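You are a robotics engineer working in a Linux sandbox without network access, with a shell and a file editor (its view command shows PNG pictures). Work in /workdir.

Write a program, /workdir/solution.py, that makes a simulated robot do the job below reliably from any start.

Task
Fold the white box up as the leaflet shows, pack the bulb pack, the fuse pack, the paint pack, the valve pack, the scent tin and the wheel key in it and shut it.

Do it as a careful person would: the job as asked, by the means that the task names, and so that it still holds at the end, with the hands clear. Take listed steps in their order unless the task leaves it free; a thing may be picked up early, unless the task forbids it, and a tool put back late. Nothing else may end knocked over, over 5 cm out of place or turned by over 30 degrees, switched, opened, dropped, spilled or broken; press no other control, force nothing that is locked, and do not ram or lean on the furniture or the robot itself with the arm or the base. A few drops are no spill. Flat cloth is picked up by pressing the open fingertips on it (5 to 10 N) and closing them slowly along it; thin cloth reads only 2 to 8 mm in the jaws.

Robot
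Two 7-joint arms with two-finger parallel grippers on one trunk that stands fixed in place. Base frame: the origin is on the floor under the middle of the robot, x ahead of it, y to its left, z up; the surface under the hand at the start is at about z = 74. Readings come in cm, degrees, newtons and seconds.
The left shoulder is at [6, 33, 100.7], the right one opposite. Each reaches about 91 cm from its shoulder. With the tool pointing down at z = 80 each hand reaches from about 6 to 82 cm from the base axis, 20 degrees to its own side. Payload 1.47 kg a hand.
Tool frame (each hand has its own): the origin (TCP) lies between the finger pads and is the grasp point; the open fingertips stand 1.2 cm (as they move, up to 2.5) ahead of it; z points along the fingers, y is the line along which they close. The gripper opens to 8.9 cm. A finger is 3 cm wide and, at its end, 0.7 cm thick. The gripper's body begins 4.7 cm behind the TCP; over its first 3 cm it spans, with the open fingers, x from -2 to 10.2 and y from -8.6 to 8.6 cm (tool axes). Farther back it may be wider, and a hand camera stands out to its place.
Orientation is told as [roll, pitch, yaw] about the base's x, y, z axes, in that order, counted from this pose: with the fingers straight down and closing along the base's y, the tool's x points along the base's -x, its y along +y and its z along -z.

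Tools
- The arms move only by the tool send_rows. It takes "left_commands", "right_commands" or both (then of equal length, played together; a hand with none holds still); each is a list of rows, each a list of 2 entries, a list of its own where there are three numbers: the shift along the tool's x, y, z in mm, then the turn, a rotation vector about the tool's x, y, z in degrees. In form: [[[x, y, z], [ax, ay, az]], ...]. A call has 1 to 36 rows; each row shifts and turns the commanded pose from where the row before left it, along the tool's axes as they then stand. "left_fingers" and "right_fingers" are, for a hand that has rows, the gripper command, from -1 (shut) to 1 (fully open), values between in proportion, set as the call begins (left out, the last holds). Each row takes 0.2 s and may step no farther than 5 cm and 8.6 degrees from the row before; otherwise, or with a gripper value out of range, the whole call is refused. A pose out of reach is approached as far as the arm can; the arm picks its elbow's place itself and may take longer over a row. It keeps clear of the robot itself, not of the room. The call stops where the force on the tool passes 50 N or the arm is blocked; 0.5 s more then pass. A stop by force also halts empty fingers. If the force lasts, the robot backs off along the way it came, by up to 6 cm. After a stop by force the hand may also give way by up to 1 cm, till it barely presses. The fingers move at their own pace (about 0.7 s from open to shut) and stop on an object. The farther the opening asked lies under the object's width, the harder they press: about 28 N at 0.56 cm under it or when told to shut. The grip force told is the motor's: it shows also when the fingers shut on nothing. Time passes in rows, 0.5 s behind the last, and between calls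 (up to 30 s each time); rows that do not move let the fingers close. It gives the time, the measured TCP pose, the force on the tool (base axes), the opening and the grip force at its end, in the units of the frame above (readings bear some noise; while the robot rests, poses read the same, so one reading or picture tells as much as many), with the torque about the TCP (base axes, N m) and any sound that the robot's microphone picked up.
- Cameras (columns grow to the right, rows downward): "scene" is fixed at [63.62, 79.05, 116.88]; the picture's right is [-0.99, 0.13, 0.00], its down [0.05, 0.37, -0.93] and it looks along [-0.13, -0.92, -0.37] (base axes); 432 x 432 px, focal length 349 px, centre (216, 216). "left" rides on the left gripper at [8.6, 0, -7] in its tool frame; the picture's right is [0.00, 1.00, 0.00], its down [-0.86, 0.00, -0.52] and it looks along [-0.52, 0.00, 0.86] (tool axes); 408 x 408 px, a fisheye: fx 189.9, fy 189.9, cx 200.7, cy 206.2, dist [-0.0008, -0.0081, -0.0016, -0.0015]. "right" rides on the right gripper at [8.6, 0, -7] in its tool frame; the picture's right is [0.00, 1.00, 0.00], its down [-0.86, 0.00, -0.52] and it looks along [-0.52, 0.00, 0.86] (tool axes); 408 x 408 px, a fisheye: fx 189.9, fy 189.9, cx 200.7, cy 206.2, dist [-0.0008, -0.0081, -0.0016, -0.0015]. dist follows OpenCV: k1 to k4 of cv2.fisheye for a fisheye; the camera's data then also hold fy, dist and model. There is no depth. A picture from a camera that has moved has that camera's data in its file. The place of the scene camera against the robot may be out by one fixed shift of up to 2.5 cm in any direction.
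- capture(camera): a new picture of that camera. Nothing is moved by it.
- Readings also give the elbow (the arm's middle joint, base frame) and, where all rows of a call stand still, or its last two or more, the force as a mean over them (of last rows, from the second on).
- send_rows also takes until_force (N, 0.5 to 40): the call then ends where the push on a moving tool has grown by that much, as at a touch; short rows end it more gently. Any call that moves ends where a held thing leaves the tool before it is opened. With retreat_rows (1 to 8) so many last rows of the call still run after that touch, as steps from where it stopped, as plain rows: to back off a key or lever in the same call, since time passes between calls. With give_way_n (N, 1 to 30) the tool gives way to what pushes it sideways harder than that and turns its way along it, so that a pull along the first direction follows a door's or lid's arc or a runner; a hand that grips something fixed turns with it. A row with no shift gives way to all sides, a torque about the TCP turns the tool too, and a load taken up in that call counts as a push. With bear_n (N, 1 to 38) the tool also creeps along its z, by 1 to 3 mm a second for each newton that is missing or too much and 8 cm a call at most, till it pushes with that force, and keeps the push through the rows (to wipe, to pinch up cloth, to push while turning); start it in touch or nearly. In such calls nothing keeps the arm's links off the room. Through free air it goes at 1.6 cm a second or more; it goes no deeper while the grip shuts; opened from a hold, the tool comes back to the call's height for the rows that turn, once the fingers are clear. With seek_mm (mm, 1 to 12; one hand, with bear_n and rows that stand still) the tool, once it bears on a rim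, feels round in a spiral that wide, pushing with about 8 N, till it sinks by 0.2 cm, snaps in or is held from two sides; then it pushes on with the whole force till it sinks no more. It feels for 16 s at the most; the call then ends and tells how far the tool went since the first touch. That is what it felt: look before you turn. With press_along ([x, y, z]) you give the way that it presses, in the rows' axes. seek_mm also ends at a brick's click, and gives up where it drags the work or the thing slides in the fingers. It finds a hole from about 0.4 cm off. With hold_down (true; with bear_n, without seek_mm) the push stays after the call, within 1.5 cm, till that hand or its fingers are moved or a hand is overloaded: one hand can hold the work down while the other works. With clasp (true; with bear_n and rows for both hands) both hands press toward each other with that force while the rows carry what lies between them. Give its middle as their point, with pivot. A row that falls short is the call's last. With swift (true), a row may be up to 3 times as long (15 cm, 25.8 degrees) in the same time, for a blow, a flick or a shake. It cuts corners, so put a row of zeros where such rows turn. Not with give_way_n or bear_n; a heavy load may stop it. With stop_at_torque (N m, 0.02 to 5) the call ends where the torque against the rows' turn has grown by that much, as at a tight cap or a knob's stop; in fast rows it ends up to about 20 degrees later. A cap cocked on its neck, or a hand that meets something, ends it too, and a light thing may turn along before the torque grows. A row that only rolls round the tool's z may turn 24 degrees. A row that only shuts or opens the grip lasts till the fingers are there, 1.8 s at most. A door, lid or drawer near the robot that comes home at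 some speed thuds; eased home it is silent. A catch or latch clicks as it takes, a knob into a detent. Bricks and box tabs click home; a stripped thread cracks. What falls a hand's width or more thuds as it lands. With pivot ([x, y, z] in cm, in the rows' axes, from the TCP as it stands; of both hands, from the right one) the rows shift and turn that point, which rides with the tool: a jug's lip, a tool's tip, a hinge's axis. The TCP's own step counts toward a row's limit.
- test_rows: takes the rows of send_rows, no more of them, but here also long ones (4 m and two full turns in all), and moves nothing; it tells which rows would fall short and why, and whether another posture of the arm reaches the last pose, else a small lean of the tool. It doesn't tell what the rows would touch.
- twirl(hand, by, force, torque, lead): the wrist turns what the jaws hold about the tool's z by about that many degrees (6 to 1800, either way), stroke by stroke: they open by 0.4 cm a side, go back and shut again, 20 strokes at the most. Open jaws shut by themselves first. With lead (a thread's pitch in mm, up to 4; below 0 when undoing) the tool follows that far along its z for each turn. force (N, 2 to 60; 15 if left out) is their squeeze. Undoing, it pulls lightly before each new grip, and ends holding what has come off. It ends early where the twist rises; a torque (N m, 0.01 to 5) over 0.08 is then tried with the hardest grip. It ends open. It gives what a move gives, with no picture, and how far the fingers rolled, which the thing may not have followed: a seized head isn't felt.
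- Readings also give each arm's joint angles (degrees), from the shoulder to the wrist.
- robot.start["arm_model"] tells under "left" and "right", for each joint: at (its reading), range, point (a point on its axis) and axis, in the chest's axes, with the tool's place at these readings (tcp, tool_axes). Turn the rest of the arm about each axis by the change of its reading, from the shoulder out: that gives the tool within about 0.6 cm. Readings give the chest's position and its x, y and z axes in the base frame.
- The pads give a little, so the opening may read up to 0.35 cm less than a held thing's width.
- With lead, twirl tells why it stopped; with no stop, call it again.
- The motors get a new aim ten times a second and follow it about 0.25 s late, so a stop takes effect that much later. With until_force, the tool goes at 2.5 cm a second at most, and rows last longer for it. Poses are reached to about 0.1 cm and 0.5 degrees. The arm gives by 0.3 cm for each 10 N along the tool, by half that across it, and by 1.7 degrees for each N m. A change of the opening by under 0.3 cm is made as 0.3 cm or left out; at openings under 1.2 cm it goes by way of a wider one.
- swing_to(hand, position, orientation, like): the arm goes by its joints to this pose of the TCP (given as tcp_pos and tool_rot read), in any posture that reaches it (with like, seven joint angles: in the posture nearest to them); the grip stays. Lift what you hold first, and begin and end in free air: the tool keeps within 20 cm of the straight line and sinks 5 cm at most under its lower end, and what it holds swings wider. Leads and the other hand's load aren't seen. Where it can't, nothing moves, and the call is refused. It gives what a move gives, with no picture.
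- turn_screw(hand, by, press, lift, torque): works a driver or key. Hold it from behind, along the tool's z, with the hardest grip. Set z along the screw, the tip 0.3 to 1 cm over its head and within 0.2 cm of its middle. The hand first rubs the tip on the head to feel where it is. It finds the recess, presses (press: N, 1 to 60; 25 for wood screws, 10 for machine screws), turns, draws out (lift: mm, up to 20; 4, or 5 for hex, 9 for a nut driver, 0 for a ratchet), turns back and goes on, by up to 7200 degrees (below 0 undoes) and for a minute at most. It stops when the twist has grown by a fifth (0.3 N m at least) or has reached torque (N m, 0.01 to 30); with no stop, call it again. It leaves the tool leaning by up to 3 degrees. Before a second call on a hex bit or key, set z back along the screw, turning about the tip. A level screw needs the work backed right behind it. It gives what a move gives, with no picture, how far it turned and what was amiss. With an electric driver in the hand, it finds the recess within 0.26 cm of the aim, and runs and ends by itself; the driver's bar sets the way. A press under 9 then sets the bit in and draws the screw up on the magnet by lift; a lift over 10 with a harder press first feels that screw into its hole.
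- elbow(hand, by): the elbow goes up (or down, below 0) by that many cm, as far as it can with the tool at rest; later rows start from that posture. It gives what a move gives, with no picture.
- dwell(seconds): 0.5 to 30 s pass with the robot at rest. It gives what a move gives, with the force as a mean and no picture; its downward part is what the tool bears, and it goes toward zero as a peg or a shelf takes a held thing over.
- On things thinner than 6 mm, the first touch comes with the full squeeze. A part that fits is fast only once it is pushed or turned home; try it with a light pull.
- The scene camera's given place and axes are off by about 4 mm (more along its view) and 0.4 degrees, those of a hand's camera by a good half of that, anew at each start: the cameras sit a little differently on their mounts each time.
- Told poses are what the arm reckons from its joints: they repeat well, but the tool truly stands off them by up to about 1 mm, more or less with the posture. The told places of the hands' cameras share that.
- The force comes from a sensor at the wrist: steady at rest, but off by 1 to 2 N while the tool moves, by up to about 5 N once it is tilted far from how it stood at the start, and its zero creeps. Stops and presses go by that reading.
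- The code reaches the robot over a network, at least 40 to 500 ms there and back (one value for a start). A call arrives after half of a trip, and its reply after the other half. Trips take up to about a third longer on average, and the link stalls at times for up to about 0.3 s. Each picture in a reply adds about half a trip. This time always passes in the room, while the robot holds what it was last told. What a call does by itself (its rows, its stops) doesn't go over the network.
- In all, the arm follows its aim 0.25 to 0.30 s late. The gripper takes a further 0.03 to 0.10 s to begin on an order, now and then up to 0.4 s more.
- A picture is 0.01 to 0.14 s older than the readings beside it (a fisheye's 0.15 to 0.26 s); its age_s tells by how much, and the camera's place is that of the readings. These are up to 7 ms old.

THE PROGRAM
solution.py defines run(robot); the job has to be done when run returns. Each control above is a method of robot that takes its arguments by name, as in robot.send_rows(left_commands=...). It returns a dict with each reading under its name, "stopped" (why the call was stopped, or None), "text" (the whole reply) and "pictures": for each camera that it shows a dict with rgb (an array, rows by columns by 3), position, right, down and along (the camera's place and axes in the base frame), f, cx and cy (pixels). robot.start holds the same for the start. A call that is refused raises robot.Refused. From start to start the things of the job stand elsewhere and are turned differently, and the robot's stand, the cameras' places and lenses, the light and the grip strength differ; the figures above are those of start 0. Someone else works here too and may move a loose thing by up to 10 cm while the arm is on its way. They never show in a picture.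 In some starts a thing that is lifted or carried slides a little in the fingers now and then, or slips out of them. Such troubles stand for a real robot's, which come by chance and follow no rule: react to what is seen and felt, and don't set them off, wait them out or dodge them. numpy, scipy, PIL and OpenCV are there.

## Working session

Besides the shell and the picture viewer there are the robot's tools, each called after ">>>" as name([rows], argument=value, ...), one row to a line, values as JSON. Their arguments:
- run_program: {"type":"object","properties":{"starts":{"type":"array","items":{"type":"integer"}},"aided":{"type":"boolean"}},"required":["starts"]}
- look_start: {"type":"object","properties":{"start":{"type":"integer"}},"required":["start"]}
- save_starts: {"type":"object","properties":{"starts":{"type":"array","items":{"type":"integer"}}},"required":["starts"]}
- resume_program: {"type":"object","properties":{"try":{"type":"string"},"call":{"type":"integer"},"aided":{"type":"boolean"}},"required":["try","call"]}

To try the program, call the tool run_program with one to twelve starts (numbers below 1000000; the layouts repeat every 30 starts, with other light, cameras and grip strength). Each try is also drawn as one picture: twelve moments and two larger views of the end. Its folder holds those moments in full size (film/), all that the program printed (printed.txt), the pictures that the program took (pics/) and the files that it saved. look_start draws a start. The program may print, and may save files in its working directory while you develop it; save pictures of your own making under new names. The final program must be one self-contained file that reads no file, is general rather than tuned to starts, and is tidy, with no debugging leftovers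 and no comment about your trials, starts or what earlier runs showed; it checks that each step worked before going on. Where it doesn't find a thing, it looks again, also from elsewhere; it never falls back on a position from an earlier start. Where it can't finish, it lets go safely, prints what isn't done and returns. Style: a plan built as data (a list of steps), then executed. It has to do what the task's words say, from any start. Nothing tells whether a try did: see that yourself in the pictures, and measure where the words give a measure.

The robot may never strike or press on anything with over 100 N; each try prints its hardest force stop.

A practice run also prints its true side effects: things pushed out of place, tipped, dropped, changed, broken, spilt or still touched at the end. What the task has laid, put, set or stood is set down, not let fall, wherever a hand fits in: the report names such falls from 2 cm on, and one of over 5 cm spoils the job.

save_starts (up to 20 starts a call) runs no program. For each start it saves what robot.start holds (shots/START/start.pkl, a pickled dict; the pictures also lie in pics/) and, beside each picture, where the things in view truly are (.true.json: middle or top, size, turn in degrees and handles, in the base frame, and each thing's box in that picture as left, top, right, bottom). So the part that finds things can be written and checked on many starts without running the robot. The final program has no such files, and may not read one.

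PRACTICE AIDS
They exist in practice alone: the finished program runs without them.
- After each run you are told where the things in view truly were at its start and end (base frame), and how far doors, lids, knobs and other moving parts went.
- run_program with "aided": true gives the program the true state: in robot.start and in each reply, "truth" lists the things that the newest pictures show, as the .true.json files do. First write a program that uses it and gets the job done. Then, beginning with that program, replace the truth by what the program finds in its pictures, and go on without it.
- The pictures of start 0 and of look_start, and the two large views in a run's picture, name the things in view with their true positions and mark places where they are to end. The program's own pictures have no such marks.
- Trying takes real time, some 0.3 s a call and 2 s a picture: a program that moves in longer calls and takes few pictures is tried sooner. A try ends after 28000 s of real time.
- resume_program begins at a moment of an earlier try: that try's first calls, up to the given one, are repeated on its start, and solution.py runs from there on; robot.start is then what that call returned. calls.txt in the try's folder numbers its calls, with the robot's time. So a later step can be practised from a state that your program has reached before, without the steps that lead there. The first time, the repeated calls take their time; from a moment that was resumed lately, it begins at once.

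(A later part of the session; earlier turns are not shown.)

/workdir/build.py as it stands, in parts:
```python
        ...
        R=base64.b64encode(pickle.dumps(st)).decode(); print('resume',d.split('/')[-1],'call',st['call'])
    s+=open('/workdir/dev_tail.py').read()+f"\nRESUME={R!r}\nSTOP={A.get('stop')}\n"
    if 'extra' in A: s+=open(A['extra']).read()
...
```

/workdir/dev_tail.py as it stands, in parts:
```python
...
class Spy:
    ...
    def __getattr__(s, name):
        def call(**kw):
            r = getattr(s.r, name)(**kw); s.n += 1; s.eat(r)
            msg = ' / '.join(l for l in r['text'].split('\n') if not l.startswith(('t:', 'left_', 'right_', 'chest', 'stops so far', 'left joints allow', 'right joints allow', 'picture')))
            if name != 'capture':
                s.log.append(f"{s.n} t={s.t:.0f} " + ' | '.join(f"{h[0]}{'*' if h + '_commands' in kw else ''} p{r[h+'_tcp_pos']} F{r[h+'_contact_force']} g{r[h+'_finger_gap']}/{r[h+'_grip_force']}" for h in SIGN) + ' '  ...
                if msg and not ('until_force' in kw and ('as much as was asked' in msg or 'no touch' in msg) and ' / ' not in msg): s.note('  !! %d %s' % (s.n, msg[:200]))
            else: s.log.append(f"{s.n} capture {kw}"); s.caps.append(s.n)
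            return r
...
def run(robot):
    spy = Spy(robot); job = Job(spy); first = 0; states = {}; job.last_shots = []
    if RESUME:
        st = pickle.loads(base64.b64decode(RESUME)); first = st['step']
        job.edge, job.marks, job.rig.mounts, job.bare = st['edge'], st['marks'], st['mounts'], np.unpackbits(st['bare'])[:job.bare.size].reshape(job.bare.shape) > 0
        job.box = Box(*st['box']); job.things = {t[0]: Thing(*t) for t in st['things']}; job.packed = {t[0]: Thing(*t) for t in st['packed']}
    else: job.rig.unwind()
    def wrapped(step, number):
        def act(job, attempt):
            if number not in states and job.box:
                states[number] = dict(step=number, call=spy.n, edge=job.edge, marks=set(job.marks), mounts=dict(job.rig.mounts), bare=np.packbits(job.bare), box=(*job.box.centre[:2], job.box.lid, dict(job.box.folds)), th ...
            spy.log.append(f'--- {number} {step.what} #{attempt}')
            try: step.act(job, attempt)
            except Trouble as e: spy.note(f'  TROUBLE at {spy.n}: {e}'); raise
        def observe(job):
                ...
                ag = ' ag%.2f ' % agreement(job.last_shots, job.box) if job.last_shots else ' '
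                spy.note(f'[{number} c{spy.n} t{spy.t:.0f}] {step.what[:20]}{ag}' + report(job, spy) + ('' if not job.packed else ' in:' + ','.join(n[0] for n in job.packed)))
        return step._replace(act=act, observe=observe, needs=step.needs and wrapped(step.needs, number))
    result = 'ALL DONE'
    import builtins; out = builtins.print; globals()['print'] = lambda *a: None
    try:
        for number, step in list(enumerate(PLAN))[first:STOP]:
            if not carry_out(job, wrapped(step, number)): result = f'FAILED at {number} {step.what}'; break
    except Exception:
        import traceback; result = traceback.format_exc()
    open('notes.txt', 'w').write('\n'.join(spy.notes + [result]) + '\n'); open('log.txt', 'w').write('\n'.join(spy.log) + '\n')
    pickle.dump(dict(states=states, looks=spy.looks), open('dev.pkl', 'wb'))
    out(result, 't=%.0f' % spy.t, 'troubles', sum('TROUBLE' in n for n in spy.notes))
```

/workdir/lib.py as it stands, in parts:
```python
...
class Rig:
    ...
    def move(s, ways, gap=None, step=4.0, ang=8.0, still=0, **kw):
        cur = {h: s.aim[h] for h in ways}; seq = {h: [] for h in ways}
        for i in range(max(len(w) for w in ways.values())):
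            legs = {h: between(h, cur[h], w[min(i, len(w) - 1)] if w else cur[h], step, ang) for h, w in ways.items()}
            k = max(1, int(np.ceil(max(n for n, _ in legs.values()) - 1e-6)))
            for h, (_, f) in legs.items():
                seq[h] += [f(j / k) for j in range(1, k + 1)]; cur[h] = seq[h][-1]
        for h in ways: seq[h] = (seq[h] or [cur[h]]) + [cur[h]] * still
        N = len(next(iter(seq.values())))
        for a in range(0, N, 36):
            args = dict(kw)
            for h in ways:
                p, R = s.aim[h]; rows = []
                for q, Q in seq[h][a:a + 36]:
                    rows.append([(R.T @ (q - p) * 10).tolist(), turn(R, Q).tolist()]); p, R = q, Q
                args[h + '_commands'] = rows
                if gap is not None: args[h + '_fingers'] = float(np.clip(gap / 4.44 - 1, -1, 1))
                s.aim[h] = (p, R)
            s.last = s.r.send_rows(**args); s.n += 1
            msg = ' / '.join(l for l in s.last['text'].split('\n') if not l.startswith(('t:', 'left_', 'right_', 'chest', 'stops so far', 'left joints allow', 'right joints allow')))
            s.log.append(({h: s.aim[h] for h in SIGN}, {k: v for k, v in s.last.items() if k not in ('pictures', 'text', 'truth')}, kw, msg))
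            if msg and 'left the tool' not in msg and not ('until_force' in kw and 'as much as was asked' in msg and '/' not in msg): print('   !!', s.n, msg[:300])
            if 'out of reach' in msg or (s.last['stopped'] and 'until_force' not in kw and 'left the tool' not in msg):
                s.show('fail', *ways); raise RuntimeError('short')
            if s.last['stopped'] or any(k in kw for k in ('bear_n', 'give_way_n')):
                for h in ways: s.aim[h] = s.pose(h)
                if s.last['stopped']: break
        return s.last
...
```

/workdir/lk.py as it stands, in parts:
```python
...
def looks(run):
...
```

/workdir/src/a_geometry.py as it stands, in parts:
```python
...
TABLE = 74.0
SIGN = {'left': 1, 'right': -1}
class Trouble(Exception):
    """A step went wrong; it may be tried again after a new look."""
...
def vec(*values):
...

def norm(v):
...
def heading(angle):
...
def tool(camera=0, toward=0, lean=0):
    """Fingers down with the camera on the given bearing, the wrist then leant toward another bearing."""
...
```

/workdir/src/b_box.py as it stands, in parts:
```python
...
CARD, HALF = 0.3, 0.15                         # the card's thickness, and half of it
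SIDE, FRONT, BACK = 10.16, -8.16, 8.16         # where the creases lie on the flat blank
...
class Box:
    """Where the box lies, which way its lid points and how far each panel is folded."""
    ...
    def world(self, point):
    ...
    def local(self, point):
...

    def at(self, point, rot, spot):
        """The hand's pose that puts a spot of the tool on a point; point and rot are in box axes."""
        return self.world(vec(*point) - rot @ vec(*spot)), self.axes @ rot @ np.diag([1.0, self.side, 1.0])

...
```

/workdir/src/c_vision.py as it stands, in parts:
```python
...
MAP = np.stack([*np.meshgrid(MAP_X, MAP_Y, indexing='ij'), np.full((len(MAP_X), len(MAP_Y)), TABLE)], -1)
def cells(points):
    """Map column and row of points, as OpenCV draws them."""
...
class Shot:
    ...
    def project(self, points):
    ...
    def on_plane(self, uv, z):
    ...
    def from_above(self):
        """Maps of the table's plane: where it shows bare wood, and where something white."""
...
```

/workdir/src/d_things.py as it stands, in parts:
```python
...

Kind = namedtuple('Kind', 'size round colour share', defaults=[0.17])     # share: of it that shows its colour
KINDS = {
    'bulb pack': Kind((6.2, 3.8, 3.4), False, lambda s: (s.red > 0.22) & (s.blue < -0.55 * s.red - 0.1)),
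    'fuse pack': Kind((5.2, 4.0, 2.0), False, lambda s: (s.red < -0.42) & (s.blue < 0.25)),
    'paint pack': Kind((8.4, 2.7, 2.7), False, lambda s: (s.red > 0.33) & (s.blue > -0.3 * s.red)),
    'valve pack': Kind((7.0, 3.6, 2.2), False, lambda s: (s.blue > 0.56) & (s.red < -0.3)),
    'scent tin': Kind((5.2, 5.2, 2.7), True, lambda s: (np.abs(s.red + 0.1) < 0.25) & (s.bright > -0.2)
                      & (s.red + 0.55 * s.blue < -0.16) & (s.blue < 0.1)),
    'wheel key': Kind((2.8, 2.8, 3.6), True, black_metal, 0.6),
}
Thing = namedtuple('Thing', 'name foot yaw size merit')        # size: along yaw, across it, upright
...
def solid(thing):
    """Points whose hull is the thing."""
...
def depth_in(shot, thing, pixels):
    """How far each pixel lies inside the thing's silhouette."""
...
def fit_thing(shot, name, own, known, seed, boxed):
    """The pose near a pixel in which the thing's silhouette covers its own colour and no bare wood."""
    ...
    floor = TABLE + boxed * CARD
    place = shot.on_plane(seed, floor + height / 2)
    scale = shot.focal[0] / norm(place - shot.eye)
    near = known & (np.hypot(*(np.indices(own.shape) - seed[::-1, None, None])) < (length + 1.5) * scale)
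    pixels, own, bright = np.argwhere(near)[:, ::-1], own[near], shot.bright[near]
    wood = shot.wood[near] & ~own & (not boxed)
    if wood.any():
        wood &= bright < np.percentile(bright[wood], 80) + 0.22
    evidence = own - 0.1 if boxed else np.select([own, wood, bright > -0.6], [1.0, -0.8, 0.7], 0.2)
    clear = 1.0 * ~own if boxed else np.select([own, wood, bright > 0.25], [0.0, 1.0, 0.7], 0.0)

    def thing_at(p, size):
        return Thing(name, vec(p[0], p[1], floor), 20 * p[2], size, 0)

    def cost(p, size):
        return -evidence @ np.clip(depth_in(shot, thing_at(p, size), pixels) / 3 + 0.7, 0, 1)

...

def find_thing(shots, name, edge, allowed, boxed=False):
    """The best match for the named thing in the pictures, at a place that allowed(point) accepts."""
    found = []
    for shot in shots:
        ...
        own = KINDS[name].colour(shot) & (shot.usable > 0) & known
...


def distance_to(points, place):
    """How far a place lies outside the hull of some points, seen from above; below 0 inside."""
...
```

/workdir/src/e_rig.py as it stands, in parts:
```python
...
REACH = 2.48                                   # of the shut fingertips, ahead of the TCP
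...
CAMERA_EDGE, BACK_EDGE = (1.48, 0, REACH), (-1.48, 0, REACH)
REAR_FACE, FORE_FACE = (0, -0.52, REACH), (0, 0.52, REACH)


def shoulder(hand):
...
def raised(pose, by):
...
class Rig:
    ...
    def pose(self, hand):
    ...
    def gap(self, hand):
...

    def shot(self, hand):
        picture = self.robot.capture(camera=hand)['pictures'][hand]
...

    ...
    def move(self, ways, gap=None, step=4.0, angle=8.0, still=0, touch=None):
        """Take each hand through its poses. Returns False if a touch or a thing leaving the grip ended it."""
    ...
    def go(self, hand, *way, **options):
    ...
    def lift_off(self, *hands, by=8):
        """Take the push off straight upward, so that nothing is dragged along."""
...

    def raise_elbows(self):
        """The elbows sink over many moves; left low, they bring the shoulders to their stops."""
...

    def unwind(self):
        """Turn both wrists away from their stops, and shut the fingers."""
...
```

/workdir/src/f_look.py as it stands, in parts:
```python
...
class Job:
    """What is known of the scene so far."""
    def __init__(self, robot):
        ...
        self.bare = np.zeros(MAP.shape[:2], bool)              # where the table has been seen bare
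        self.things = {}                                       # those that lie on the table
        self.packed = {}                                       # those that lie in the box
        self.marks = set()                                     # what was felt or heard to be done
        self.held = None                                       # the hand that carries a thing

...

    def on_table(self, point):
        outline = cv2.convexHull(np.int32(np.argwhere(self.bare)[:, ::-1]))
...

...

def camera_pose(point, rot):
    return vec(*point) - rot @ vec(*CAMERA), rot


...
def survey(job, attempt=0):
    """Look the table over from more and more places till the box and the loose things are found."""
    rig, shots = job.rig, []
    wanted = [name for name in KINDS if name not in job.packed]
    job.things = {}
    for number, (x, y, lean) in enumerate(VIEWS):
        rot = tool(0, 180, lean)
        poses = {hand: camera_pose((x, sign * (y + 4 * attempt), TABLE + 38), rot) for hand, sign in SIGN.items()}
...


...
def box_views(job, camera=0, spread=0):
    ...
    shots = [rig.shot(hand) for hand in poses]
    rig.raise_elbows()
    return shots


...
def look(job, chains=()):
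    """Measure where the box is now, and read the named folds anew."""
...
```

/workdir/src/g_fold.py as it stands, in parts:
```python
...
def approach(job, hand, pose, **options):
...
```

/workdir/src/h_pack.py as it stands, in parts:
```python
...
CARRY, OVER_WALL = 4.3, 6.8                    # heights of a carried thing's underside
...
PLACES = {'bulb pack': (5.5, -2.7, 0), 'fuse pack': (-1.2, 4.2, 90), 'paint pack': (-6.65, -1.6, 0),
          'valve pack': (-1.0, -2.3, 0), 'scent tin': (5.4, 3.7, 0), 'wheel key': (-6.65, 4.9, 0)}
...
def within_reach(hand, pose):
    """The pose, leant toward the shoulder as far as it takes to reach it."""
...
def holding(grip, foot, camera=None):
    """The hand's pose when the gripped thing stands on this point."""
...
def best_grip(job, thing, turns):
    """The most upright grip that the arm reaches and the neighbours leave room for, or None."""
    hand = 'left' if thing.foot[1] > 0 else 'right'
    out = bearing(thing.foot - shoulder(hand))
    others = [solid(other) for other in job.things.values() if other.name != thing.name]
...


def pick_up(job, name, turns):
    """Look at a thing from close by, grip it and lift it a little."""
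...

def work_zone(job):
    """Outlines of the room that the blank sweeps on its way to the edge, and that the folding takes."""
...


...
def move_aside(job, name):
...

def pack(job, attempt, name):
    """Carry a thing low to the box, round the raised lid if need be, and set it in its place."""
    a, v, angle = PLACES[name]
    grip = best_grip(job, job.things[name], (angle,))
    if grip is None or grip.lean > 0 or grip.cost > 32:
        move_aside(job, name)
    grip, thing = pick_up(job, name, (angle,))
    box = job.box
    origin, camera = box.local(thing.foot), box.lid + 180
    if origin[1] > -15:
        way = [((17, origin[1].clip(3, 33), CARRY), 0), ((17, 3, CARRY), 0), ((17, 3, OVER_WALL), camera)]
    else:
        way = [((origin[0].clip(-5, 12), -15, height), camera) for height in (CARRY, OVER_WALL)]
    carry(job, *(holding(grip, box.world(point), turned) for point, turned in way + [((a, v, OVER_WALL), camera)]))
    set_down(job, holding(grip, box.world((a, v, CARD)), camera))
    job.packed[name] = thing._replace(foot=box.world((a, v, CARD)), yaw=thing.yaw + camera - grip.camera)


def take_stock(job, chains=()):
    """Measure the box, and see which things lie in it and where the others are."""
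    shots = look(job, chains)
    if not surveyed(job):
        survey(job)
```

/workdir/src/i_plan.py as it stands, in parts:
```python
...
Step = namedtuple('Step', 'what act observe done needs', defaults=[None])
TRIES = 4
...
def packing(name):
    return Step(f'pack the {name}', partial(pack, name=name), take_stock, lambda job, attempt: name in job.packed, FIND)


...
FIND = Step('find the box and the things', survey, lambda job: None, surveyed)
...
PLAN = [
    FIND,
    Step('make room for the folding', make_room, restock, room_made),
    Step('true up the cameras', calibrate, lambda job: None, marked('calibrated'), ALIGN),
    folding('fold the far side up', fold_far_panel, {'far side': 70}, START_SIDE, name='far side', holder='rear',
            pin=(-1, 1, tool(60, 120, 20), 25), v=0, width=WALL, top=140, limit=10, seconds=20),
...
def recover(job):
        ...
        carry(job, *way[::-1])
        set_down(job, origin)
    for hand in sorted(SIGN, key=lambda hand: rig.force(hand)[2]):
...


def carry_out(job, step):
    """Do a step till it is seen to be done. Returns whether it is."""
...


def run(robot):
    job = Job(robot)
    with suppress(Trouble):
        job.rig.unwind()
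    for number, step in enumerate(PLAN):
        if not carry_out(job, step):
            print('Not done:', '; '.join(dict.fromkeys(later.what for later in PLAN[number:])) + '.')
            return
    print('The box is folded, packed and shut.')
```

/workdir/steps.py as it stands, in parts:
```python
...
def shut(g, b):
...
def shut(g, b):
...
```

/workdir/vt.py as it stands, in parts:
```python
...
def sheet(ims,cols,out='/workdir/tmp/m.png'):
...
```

View /workdir/tmp/m.png

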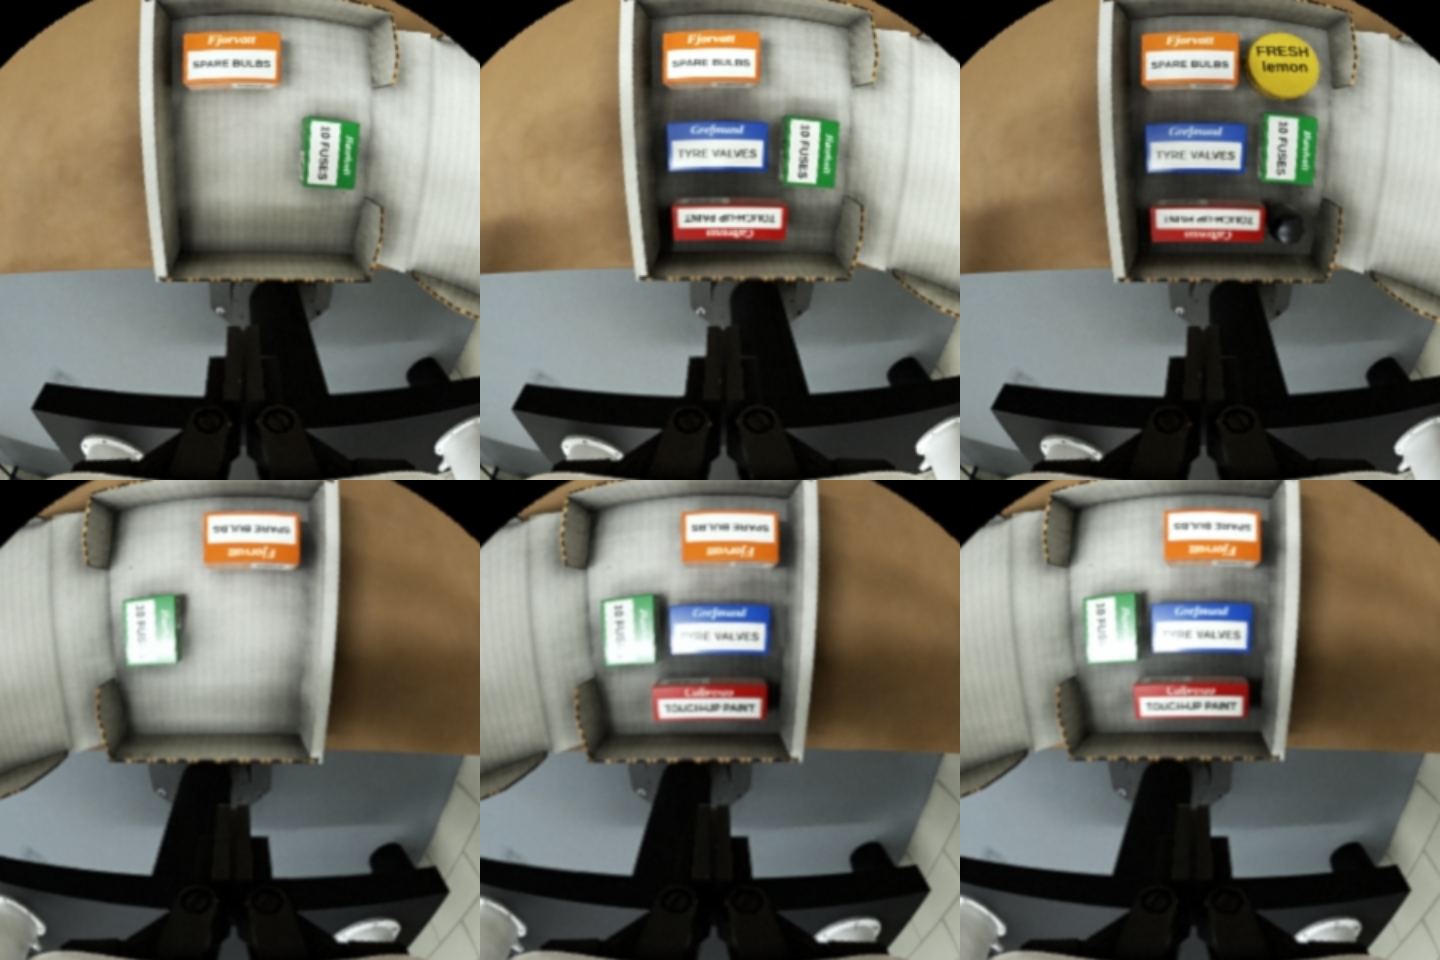

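```bash
cd /workdir && cat > tmp/t14.py <<'E'
exec(open('/workdir/lk.py').read())
HUE={'bulb pack':-48,'fuse pack':-135,'paint pack':0,'valve pack':135,'scent tin':-82}
ims=[]
for run in ('049_start21','049_start28'):
    L,P=looks(run)
    for l in [l for l in L if 16<=l['step']<=21][1:6:2]:
        s=l['shots']()[0]; b=Box(*l['after'])
        grid=np.moveaxis(np.indices(s.usable.shape)[::-1],0,-1)
        p=b.local(s.on_plane(grid,TABLE+2.5)); ins=(np.abs(p[...,0])<9.6)&(p[...,1]>-7.3)&(p[...,1]<7.8)
        print(np.median(s.red[ins]),np.median(s.blue[ins]),np.percentile(s.bright[ins],[1,10,50,90]))
        c=(s.red-np.median(s.red[ins]))+1j*(s.blue-np.median(s.blue[ins]))
        hsv=np.dstack([np.angle(c,deg=True)%360/2,np.clip(np.abs(c)/0.5,0,1)*255*(np.abs(c)>0.15),np.clip((s.bright+2)*90,0,255)*ins]).astype(np.uint8)
        ims.append(cv2.resize(cv2.cvtColor(hsv,cv2.COLOR_HSV2BGR)[20:220,90:290],None,fx=2.4,fy=2.4,interpolation=cv2.INTER_NEAREST))
        for t in l['packed']:
            t=Thing(*t); d=depth_in(s,t,grid.reshape(-1,2)).reshape(ins.shape)>1
            m=d&(np.abs(c)>0.15)
            print('  ',t.name,'share %.2f'%(m.sum()/d.sum()),'hue',np.percentile(np.angle(c[m],deg=True),[5,25,50,75,95]).round() if m.any() else '','mag',np.percentile(np.abs(c[m]),[25,50,75]) if m.any() else '','br',np.percentile(s.bright[d],[10,50,90]))
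sheet(ims,3)
E
python tmp/t14.py
```

```text
-0.1855197 0.25878668 [-1.42 -0.67  0.06  0.37]
   bulb pack share 0.49 hue [-65. -60. -53. -43. -30.] mag [0.36 0.56 0.95] br [-0.06  0.28  0.56]
   fuse pack share 0.46 hue [-154. -148. -147. -145. -142.] mag [0.38 0.64 1.09] br [-0.13  0.21  0.52]
-0.1968503 0.26212668 [-2.16 -1.09 -0.13  0.46]
   bulb pack share 0.49 hue [-65. -59. -54. -43. -34.] mag [0.38 0.6  0.93] br [-0.07  0.23  0.56]
   fuse pack share 0.46 hue [-152. -148. -146. -145. -139.] mag [0.4  0.66 1.09] br [-0.38  0.22  0.52]
   paint pack share 0.56 hue [-9. -3. -0.  3. 10.] mag [0.36 0.59 1.03] br [-1.14 -0.02  0.5 ]
   valve pack share 0.50 hue [108. 113. 116. 119. 123.] mag [0.33 0.51 0.67] br [-0.4   0.26  0.52]
-0.19713831 0.2478075 [-2.09 -1.22 -0.29  0.49]
   bulb pack share 0.51 hue [-65. -60. -52. -39. -28.] mag [0.35 0.59 0.94] br [-0.04  0.28  0.6 ]
   fuse pack share 0.50 hue [-158. -150. -148. -145. -142.] mag [0.37 0.64 0.94] br [-0.36  0.24  0.57]
   paint pack share 0.54 hue [-7. -3.  1.  4. 15.] mag [0.34 0.53 0.99] br [-1.   -0.01  0.53]
   valve pack share 0.55 hue [107. 113. 117. 119. 122.] mag [0.34 0.54 0.73] br [-0.39  0.28  0.55]
   scent tin share 1.00 hue [-85. -85. -84. -83. -78.] mag [0.97 1.1  1.22] br [-0.26  0.29  0.4 ]
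   wheel key share 0.02 hue [-28.  -6.  13.  82.  88.] mag [0.18 0.2  0.24] br [-2.07 -1.36 -0.67]
-0.24860573 0.37427902 [-0.74  0.01  0.72  0.95]
   bulb pack share 0.50 hue [-62. -57. -50. -42. -30.] mag [0.36 0.64 1.01] br [0.43 0.77 1.1 ]
   fuse pack share 0.25 hue [-159. -153. -150. -144. -133.] mag [0.19 0.26 0.37] br [0.32 1.05 1.11]
-0.25431848 0.36627483 [-1.14 -0.4   0.5   1.04]
   bulb pack share 0.49 hue [-62. -57. -51. -42. -30.] mag [0.38 0.65 1.01] br [0.44 0.76 1.11]
   fuse pack share 0.25 hue [-157. -153. -149. -145. -136.] mag [0.19 0.24 0.4 ] br [0.15 1.04 1.12]
   paint pack share 0.60 hue [-7. -3.  0.  3.  8.] mag [0.34 0.54 0.79] br [-0.69  0.49  1.  ]
   valve pack share 0.49 hue [109. 115. 119. 122. 129.] mag [0.32 0.45 0.72] br [0.06 0.88 1.11]
-0.256032 0.36294103 [-1.15 -0.37  0.5   1.03]
   bulb pack share 0.50 hue [-62. -57. -51. -40. -31.] mag [0.35 0.6  0.99] br [0.43 0.74 1.09]
   fuse pack share 0.24 hue [-158. -153. -149. -146. -137.] mag [0.19 0.27 0.46] br [0.08 1.03 1.09]
   paint pack share 0.59 hue [-7. -3. -0.  2.  7.] mag [0.33 0.53 0.77] br [-0.7   0.47  0.99]
   valve pack share 0.47 hue [110. 117. 120. 122. 129.] mag [0.33 0.48 0.73] br [0.04 0.87 1.09]
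```

View /workdir/tmp/m.png

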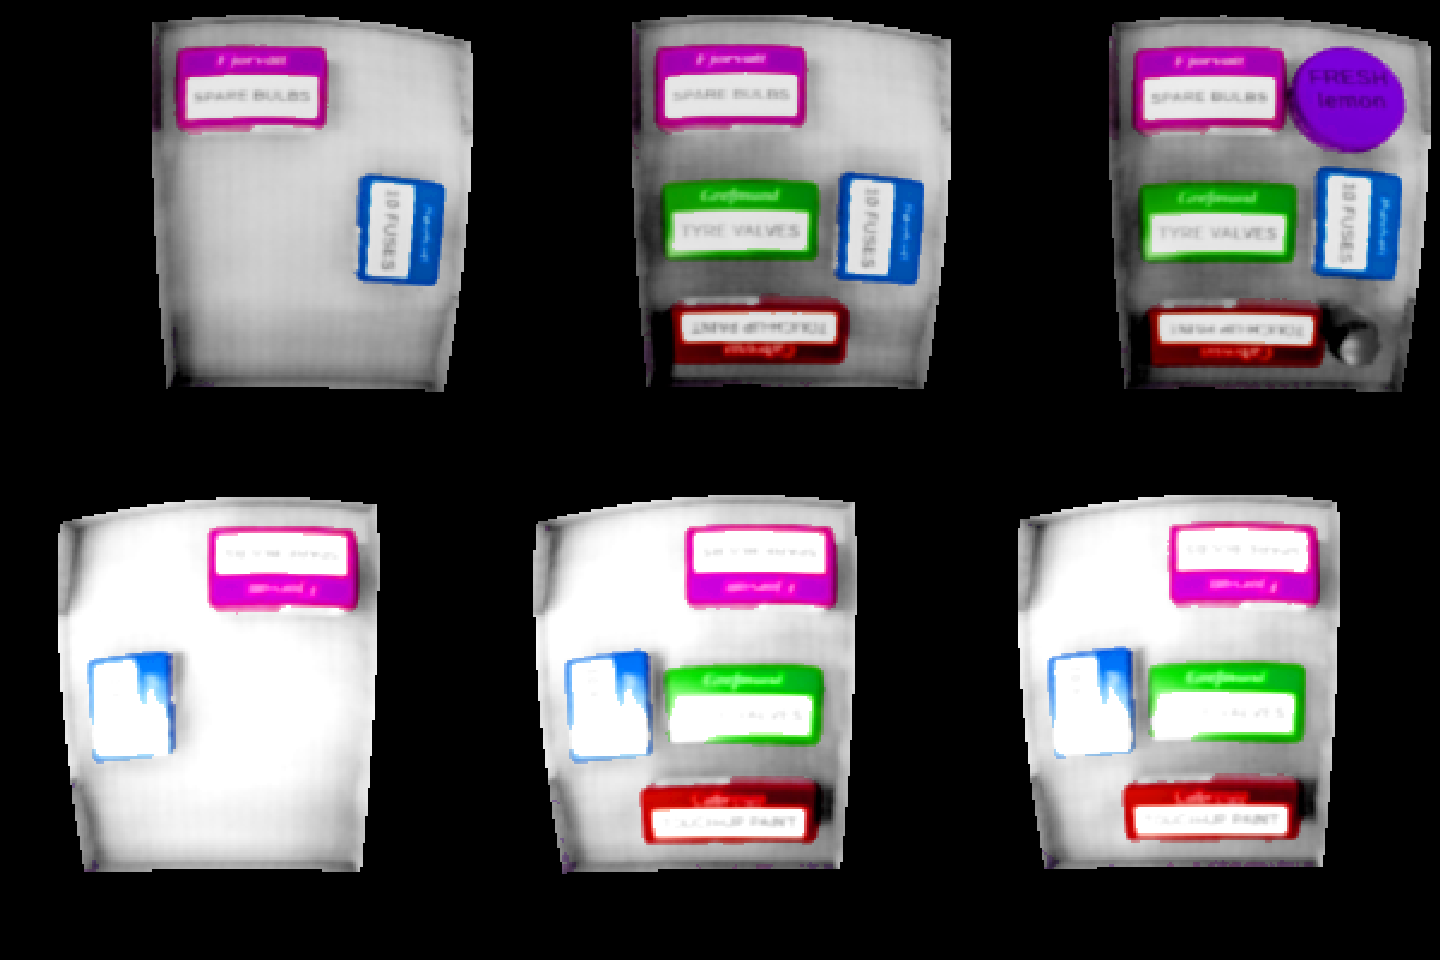

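```bash
cd /workdir && cp -r src tmp/src_bak1 && python - <<'E'
import re
def sub(f, a, b):
    s = open('src/' + f).read(); assert s.count(a) == 1, (f, a, s.count(a)); open('src/' + f, 'w').write(s.replace(a, b))

# box
sub('b_box.py', '''    def at(self, point, rot, spot):''', '''    def encloses(self, points, margin=0.0):
        """Whether points lie over the base."""
        return np.all(np.abs(self.local(points)[..., :2]) < vec(SIDE, BACK) + margin, -1)

    def at(self, point, rot, spot):''')

# things
sub('d_things.py', '''Kind = namedtuple('Kind', 'size round colour share', defaults=[0.17])     # share: of it that shows its colour
KINDS = {
    'bulb pack': Kind((6.2, 3.8, 3.4), False, lambda s: (s.red > 0.22) & (s.blue < -0.55 * s.red - 0.1)),
    'fuse pack': Kind((5.2, 4.0, 2.0), False, lambda s: (s.red < -0.42) & (s.blue < 0.25)),
    'paint pack': Kind((8.4, 2.7, 2.7), False, lambda s: (s.red > 0.33) & (s.blue > -0.3 * s.red)),
    'valve pack': Kind((7.0, 3.6, 2.2), False, lambda s: (s.blue > 0.56) & (s.red < -0.3)),
    'scent tin': Kind((5.2, 5.2, 2.7), True, lambda s: (np.abs(s.red + 0.1) < 0.25) & (s.bright > -0.2)
                      & (s.red + 0.55 * s.blue < -0.16) & (s.blue < 0.1)),
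    'wheel key': Kind((2.8, 2.8, 3.6), True, black_metal, 0.6),
}''', '''# Size, whether it is round, its range of hues beside white card, its colour beside wood, the share that shows it.
Kind = namedtuple('Kind', 'size round hues colour share', defaults=[0.17])
KINDS = {
    'bulb pack': Kind((6.2, 3.8, 3.4), False, (-70, -25), lambda s: (s.red > 0.22) & (s.blue < -0.55 * s.red - 0.1)),
    'fuse pack': Kind((5.2, 4.0, 2.0), False, (-175, -120), lambda s: (s.red < -0.42) & (s.blue < 0.25)),
    'paint pack': Kind((8.4, 2.7, 2.7), False, (-18, 25), lambda s: (s.red > 0.33) & (s.blue > -0.3 * s.red)),
    'valve pack': Kind((7.0, 3.6, 2.2), False, (95, 145), lambda s: (s.blue > 0.56) & (s.red < -0.3)),
    'scent tin': Kind((5.2, 5.2, 2.7), True, (-105, -73), lambda s: (np.abs(s.red + 0.1) < 0.25) & (s.bright > -0.2)
                      & (s.red + 0.55 * s.blue < -0.16) & (s.blue < 0.1)),
    'wheel key': Kind((2.8, 2.8, 3.6), True, None, black_metal, 0.6),
}''')
s = open('src/d_things.py').read()
i, j = s.index('def find_thing('), s.index('def distance_to(')
s = s[:i] + '''def colour_on_card(shot, name, inside):
    """The pixels that show the thing's colour, judged against the card round it."""
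    red, blue, bright = (image - np.median(image[inside]) for image in (shot.red, shot.blue, shot.bright))
    if KINDS[name].hues is None:
        return (bright < -0.9) & (np.hypot(red, blue) < 0.2)
    (low, high), hue = KINDS[name].hues, np.degrees(np.arctan2(blue, red))
    return (np.hypot(red, blue) > 0.15) & (hue > low) & (hue < high)


def find_thing(shots, name, allowed, edge, box=None):
    """The best match for the named thing on the table, or else in a box, at a place that allowed(point) accepts."""
    found = []
    for shot in shots:
        grid = np.moveaxis(np.indices(shot.usable.shape)[::-1], 0, -1)
        if box:
            known = box.encloses(shot.on_plane(grid, TABLE + 3), -0.3) & (shot.usable > 0)
            own = colour_on_card(shot, name, known) & known
        else:
            known = shot.on_plane(grid, TABLE)[..., 0] > edge + 0.4
            own = KINDS[name].colour(shot) & (shot.usable > 0) & known
        count, labels = cv2.connectedComponents(cv2.dilate(np.uint8(own), np.ones((7, 7), np.uint8)))
        for label in range(1, count):
            pixels = np.argwhere((labels == label) & own)[:, ::-1]
            place = shot.on_plane(pixels.mean(0), TABLE + 2)
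            sight = shot.eye - place
            area = len(pixels) * (norm(sight) / shot.focal[0]) ** 2
            if 1.2 < area < 70 and sight[2] > 0.62 * norm(sight) and allowed(place):
                found.append(fit_thing(shot, name, own, known, pixels.mean(0), box is not None))
    found = [thing for thing in found if thing and thing.merit > 0.55 and allowed(thing.foot)]
    return max(found, key=lambda thing: thing.merit, default=None)


''' + s[j:]
open('src/d_things.py', 'w').write(s)

# rig
s = open('src/e_rig.py').read()
i = s.index('    def raise_elbows(')
s = s[:i] + '''    def rest(self, hand):
        """Swing an arm into its plain posture, high above the table."""
        self.go(hand, raised(self.aim[hand], max(0, REST[2] - self.aim[hand][0][2])))
        with suppress(self.robot.Refused):
            self.reading = self.robot.swing_to(hand=hand, position=(REST * (1, SIGN[hand], 1)).tolist(),
                                               orientation=[0, 0, 180], like=PLAIN)
        self.aim[hand], self.trail[hand] = self.pose(hand), []

    def untwist(self, *hands):
        """An arm twists at the shoulder over many moves; left so, it runs into its stops."""
        for hand in hands:
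            if abs(self.reading[hand + '_joint angles'][2]) > 35:
                self.rest(hand)
'''
s = s.replace('''REAR_FACE, FORE_FACE = (0, -0.52, REACH), (0, 0.52, REACH)
''', '''REAR_FACE, FORE_FACE = (0, -0.52, REACH), (0, 0.52, REACH)
REST, PLAIN = vec(46, 22, TABLE + 31), [15, 0, 0, 120, 0, 60, 0]       # a resting hand's place and joint angles
''')
s = s.replace('''    def shot(self, hand):''', '''    def gripping(self, hand):
        return self.reading[hand + '_grip_force'] > 1.5 and 'left the tool' not in self.reading['text']

    def shot(self, hand):''')
open('src/e_rig.py', 'w').write(s)

# look
sub('f_look.py', '''        self.things = {}                                       # those that lie on the table
        self.packed = {}                                       # those that lie in the box
''', '''        self.things = {}                                       # those that lie loose
        self.packed = {}                                       # those that lie in their places in the box
''')
s = open('src/f_look.py').read()
i, j = s.index('    def on_table('), s.index('def camera_pose(')
s = s[:i] + '''    def boxed(self, point):
        return 'locked' in self.marks and self.box.encloses(point)

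    def on_table(self, point):
        outline = cv2.convexHull(np.int32(np.argwhere(self.bare)[:, ::-1]))
        return (point[0] > self.edge and not self.boxed(point)
                and cv2.pointPolygonTest(outline, tuple(cells(point)), False) >= 0)

    def note_bare(self, shots):
        for shot in shots:
            bare = np.uint8(shot.from_above()[0] & (MAP[..., 0] > self.edge))
            count, labels = cv2.connectedComponents(cv2.morphologyEx(bare, cv2.MORPH_OPEN, np.ones((3, 3), np.uint8)))
            self.bare |= (labels > 0) & (np.bincount(labels.ravel())[labels] > 1500)

    def note_things(self, shots, names):
        """Look for these things in the box and on the table; the key last, since dark faces of others resemble it."""
        found, overhead = {}, [shot for shot in shots if self.boxed(shot.eye)]
        for name in names:
            others = [solid(thing) for other, thing in {**self.things, **self.packed, **found}.items()
                      if other != name and name == 'wheel key']

            def apart(point):
                return all(distance_to(other, point) > 1.1 for other in others)

            thing = (find_thing(shots, name, lambda point: self.on_table(point) and apart(point), self.edge)
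                     or find_thing(overhead, name, apart, self.edge, self.box))
            if thing:
                found[name] = thing
        self.things.update(found)
        return found


''' + s[j:]
s = s.replace('''    wanted = [name for name in KINDS if name not in job.packed]
    job.things = {}
''', '''    wanted = [name for name in KINDS if name not in job.packed]
    job.things = {}
    rig.untwist(*SIGN)
''')
s = s.replace('rig.raise_elbows()', 'rig.untwist(*SIGN)')
open('src/f_look.py', 'w').write(s)

# pack
s = open('src/h_pack.py').read()
s = s.replace('''    hand = 'left' if thing.foot[1] > 0 else 'right'
''', '''    hand = job.box.rear if job.boxed(thing.foot) else 'left' if thing.foot[1] > 0 else 'right'
''')
i, j = s.index('def pick_up('), s.index('def work_zone(')
s = s[:i] + '''def sight(job, name, turns):
    """Look at a thing from close above till it is seen where it was expected."""
    rig = job.rig
    for aside in (0, 5, -5, 0):
        thing = job.things[name]
        grip = best_grip(job, thing, turns)
        if grip is None:
            raise Trouble(f'the {name} is out of reach')
        idle = next(hand for hand in SIGN if hand != grip.hand)
        view = camera_pose(thing.foot + Z * 20 + heading(grip.camera + 90) * aside, holding(grip, thing.foot)[1])
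        rig.untwist(grip.hand)
        approach(job, idle, (vec(42, 42 * SIGN[idle], TABLE + 27), tool()))
        approach(job, grip.hand, within_reach(grip.hand, view), gap=grip.opening, still=2)
        seen = job.note_things([rig.shot(grip.hand)], [name]).get(name)
        if seen and norm(seen.foot - thing.foot) < 2.5 and seen.size == thing.size:
            fitted = best_grip(job, seen, turns)
            if fitted and fitted.hand == grip.hand:
                return fitted, seen
    del job.things[name]
    raise Trouble(f'the {name} is not where it was')


def pick_up(job, name, turns):
    """Grip a thing and lift it a little."""
    rig, (grip, thing) = job.rig, sight(job, name, turns)
    hand = grip.hand
    approach_height = OVER_WALL if job.boxed(thing.foot) else thing.size[2] + 1
    rig.go(hand, holding(grip, thing.foot + Z * approach_height), gap=grip.opening)
    if not rig.go(hand, holding(grip, thing.foot), touch=4):
        if not job.boxed(thing.foot):
            raise Trouble(f'the fingers met something at the {name}')
        rig.go(hand, raised(rig.pose(hand), 0.2))              # it may lie on top of another
    rig.go(hand, gap=grip.width - 0.45, still=5)
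    if not rig.gripping(hand) or rig.gap(hand) > grip.width + 0.9:
        rig.go(hand, gap=grip.opening, still=3)
        raise Trouble(f'the {name} is not in the grip')
    job.held, rig.trail[hand] = hand, [rig.aim[hand]]
    del job.things[name]
    carry(job, raised(rig.aim[hand], CARRY))
    return grip, thing


def carry(job, *way, step=3, touch=None):
    """Move the held thing. Returns False if a touch ended the move."""
    rig, hand = job.rig, job.held
    arrived = rig.go(hand, *(within_reach(hand, pose) for pose in way), step=step, touch=touch)
    if not rig.gripping(hand):
        job.held, rig.trail[hand] = None, []
        raise Trouble('a thing slipped out of the fingers')
    return arrived


def set_down(job, pose, anyhow=False):
    """Lower the held thing till it stands, and let go of it."""
    rig, hand = job.rig, job.held
    if carry(job, raised(pose, 1.2), touch=3):
        carry(job, raised(pose, -0.6), step=0.25, touch=2.5)
    if rig.pose(hand)[0][2] - pose[0][2] > 1.5 and not anyhow:
        raise Trouble('the place for a thing is not free')
    rig.go(hand, gap=rig.gap(hand) + 1.0, still=3)
    job.held, rig.trail[hand] = None, []
    rig.lift_off(hand, by=9)


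''' + s[j:]
i = s.index('def pack(')
s = s[:i] + '''def pack(job, attempt, name):
    """Carry a thing low to the box, round the raised lid if need be, and set it in its place."""
    box, (a, v, angle) = job.box, PLACES[name]
    grip = best_grip(job, job.things[name], (angle,))
    if not job.boxed(job.things[name].foot) and (grip is None or grip.lean > 0 or grip.cost > 32):
        move_aside(job, name)
    grip, thing = pick_up(job, name, (angle,))
    origin, camera = box.local(thing.foot), box.lid + 180
    if job.boxed(thing.foot):
        way = [((a, v, box.local(job.rig.aim[grip.hand][0] + job.rig.aim[grip.hand][1] @ grip.spot)[2]), camera)]
    elif origin[1] > -15:
        way = [((17, origin[1].clip(3, 33), CARRY), 0), ((17, 3, CARRY), 0), ((17, 3, OVER_WALL), camera),
               ((a, v, OVER_WALL), camera)]
    else:
        way = [((origin[0].clip(-5, 12), -15, CARRY), camera), ((origin[0].clip(-5, 12), -15, OVER_WALL), camera),
               ((a, v, OVER_WALL), camera)]
    carry(job, *(holding(grip, box.world(point), turned) for point, turned in way))
    set_down(job, holding(grip, box.world((a, v, CARD)), camera))
    job.packed[name] = thing._replace(foot=box.world((a, v, CARD)), yaw=thing.yaw + camera - grip.camera)


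def take_stock(job, name):
    """See whether a thing lies in its place. If it isn't seen anywhere, what was felt counts."""
    shots = look(job)
    felt = job.packed.pop(name, None)
    job.things.pop(name, None)
    if name not in job.note_things(shots, [name]):
        survey(job)
    seen = job.things.get(name, felt)
    if felt and job.boxed(seen.foot) and norm(seen.foot - felt.foot) < 2:
        job.packed[name] = job.things.pop(name, felt)


def in_the_box(job, attempt, name):
    """A thing that fell into the box is set in its place; it is left where it lies only if that fails."""
    return name in job.packed or (attempt >= TRIES and name in job.things and job.boxed(job.things[name].foot))
'''
open('src/h_pack.py', 'w').write(s)

# plan
sub('i_plan.py', '''    return Step(f'pack the {name}', partial(pack, name=name), take_stock, lambda job, attempt: name in job.packed, FIND)
''', '''    return Step(f'pack the {name}', *(partial(stage, name=name) for stage in (pack, take_stock, in_the_box)), FIND)
''')
sub('i_plan.py', "set_down(job, origin)", "set_down(job, origin, anyhow=True)")
sub('i_plan.py', '''    job = Job(robot)
    with suppress(Trouble):
        job.rig.unwind()
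    for number, step in enumerate(PLAN):
        if not carry_out(job, step):
            print('Not done:', '; '.join(dict.fromkeys(later.what for later in PLAN[number:])) + '.')
            return
    print('The box is folded, packed and shut.')''', '''    job, steps = Job(robot), list(PLAN)
    withdraw(job)
    while steps and carry_out(job, steps[0]):
        del steps[0]
    withdraw(job)
    print('Not done: ' + '; '.join(step.what for step in steps) + '.' if steps else 'The box is folded, packed and shut.')''')
sub('i_plan.py', '''def carry_out(job, step):''', '''def withdraw(job):
    for hand in SIGN:
        with suppress(Trouble):
            job.rig.rest(hand)


def carry_out(job, step):''')
s=open('dev_tail.py').read().replace('else: job.rig.unwind()','else: withdraw(job)').replace("    except Exception:\n","        if STOP is None: withdraw(job)\n    except Exception:\n").replace("if msg and not (","if msg and 'left the tool' not in msg and not (")
open('dev_tail.py','w').write(s)
E
cat > tmp/t15.py <<'E'
exec(open('/workdir/lk.py').read())
import sys
for run in sys.argv[1:]:
    L,P=looks(run)
    for l in [l for l in L if 16<=l['step']<=21]:
        s=l['shots']()[0]; b=Box(*l['after']); packed={t[0]:Thing(*t) for t in l['packed']}; out=[]
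        for n in KINDS:
            others=[solid(t) for k,t in packed.items() if k!=n and n=='wheel key']
            t=find_thing([s],n,lambda p:all(distance_to(o,p)>1.1 for o in others),0,b)
            k=[k for k in l['T'] if k==n]
            if t: out.append(f"{n[0]}{'' if n in packed else '!FP'} e{norm(t.foot[:2]-l['T'][n]['centre'][:2]) if k else -1:.1f} m{t.merit:.2f}"+('' if t.size==KINDS[n].size else 'S'))
            elif n in packed: out.append(n[0]+'!MISS')
        print(run,l['step'],' | '.join(out))
E
python tmp/t15.py 049_start21 049_start28
```

```text
049_start21 16 b e1.5 m0.90 | w!FP e32.3 m0.65
049_start21 17 b e1.5 m0.92 | f e0.2 m1.00 | w!FP e32.3 m0.77
049_start21 18 b e1.4 m0.91 | f e0.2 m1.00 | p e0.2 m0.97 | w!FP e24.4 m0.57
049_start21 19 b e1.7 m0.89 | f e0.2 m1.00 | p e0.2 m0.96 | v e0.0 m0.96
049_start21 20 b e0.4 m0.95 | f e0.2 m1.00 | p e0.2 m0.97 | v e0.1 m1.00 | s e0.2 m1.00
049_start21 21 b e1.3 m0.90 | f e0.2 m1.00 | p e0.1 m0.96 | v e0.1 m0.95 | s e0.2 m1.00 | w e0.3 m0.99
049_start28 16 b e0.3 m1.00 | w!FP e48.6 m0.90
049_start28 17 b e0.3 m1.00 | f e1.0 m0.98 | w!FP e28.5 m0.75
049_start28 18 b e0.4 m1.00 | f e1.0 m0.98 | p e0.0 m1.00 | w!FP e28.4 m0.70
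049_start28 19 b e0.4 m1.00 | f e0.9 m0.99 | p e0.1 m0.99 | v e0.1 m0.99 | w!FP e28.1 m0.65
049_start28 20 b e0.3 m1.00 | f e0.9 m0.99 | p e0.1 m0.99 | v e0.1 m1.00 | w!FP e28.1 m0.65
049_start28 20 b e0.4 m1.00 | f e0.9 m0.99 | p e0.0 m0.99 | v e0.1 m1.00 | w!FP e28.1 m0.65
049_start28 20 b e0.3 m1.00 | f e1.0 m0.99 | p e0.1 m1.00 | v e0.1 m1.00 | w!FP e37.3 m0.79
049_start28 20 b e0.3 m1.00 | f e1.0 m0.99 | p e0.1 m0.99 | v e0.1 m0.99 | w!FP e28.1 m0.66
```

```bash
cd /workdir && python - <<'E'
def sub(f, a, b):
    s = open('src/' + f).read(); assert s.count(a) == 1, (f, a, s.count(a)); open('src/' + f, 'w').write(s.replace(a, b))
sub('d_things.py','''            known = box.encloses(shot.on_plane(grid, TABLE + 3), -0.3) & (shot.usable > 0)
            own = colour_on_card(shot, name, known) & known
''','''            known, inside = shot.usable > 0, box.encloses(shot.on_plane(grid, TABLE + 3), -0.7)
            own = colour_on_card(shot, name, known & inside) & known & inside
''')
sub('d_things.py',"evidence = own - 0.1 if boxed","evidence = own - 0.04 if boxed")
E
cat > tmp/t16.py <<'E'
exec(open('/workdir/lk.py').read())
import sys
ims=[]
for run in sys.argv[1:]:
    L,P=looks(run)
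    for l in [l for l in L if 16<=l['step']<=21][1:6:2]:
        s=l['shots']()[0]; b=Box(*l['after']); packed={t[0]:Thing(*t) for t in l['packed']}
        im=cv2.resize(np.uint8(255*(s.rgb/255)**0.6)[...,::-1],None,fx=2.4,fy=2.4).copy()
        for n in KINDS:
            others=[solid(t) for k,t in packed.items() if k!=n and n=='wheel key']
            t=find_thing([s],n,lambda p:all(distance_to(o,p)>1.1 for o in others),0,b)
            if t: cv2.polylines(im,[cv2.convexHull(np.int32(s.project(solid(t))*2.4+0.7))],True,(255,0,255),1)
        ims.append(im[40:520,210:690])
sheet(ims,3)
E
python tmp/t15.py 049_start21 049_start28 | cut -c1-150 | head -11; python tmp/t16.py 049_start21 049_start28
```

```text
049_start21 16 b e1.4 m0.91 | w!FP e32.0 m0.74
049_start21 17 b e1.4 m0.91 | f e0.2 m1.00 | w!FP e31.9 m0.85
049_start21 18 b e1.4 m0.92 | f e0.2 m1.00 | p e0.2 m0.97
049_start21 19 b e1.5 m0.89 | f e0.2 m1.00 | p e0.1 m0.96 | v e0.0 m0.97
049_start21 20 b e0.4 m0.94 | f e0.2 m1.00 | p e0.2 m0.97 | v e0.1 m1.00 | s e0.2 m1.00
049_start21 21 b e1.4 m0.90 | f e0.2 m1.00 | p e0.1 m0.96 | v e0.1 m0.96 | s e0.2 m1.00 | w e0.2 m0.99
049_start28 16 b e0.3 m1.00 | w!FP e37.4 m0.68
049_start28 17 b e0.3 m1.00 | f e1.0 m0.99 | w!FP e37.2 m0.65
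049_start28 18 b e0.4 m1.00 | f e1.0 m0.98 | p e0.0 m1.00
049_start28 19 b e0.3 m1.00 | f e0.9 m0.99 | p e0.1 m0.99 | v e0.1 m0.99
049_start28 20 b e0.4 m1.00 | f e1.0 m0.99 | p e0.1 m0.99 | v e0.0 m0.98
```

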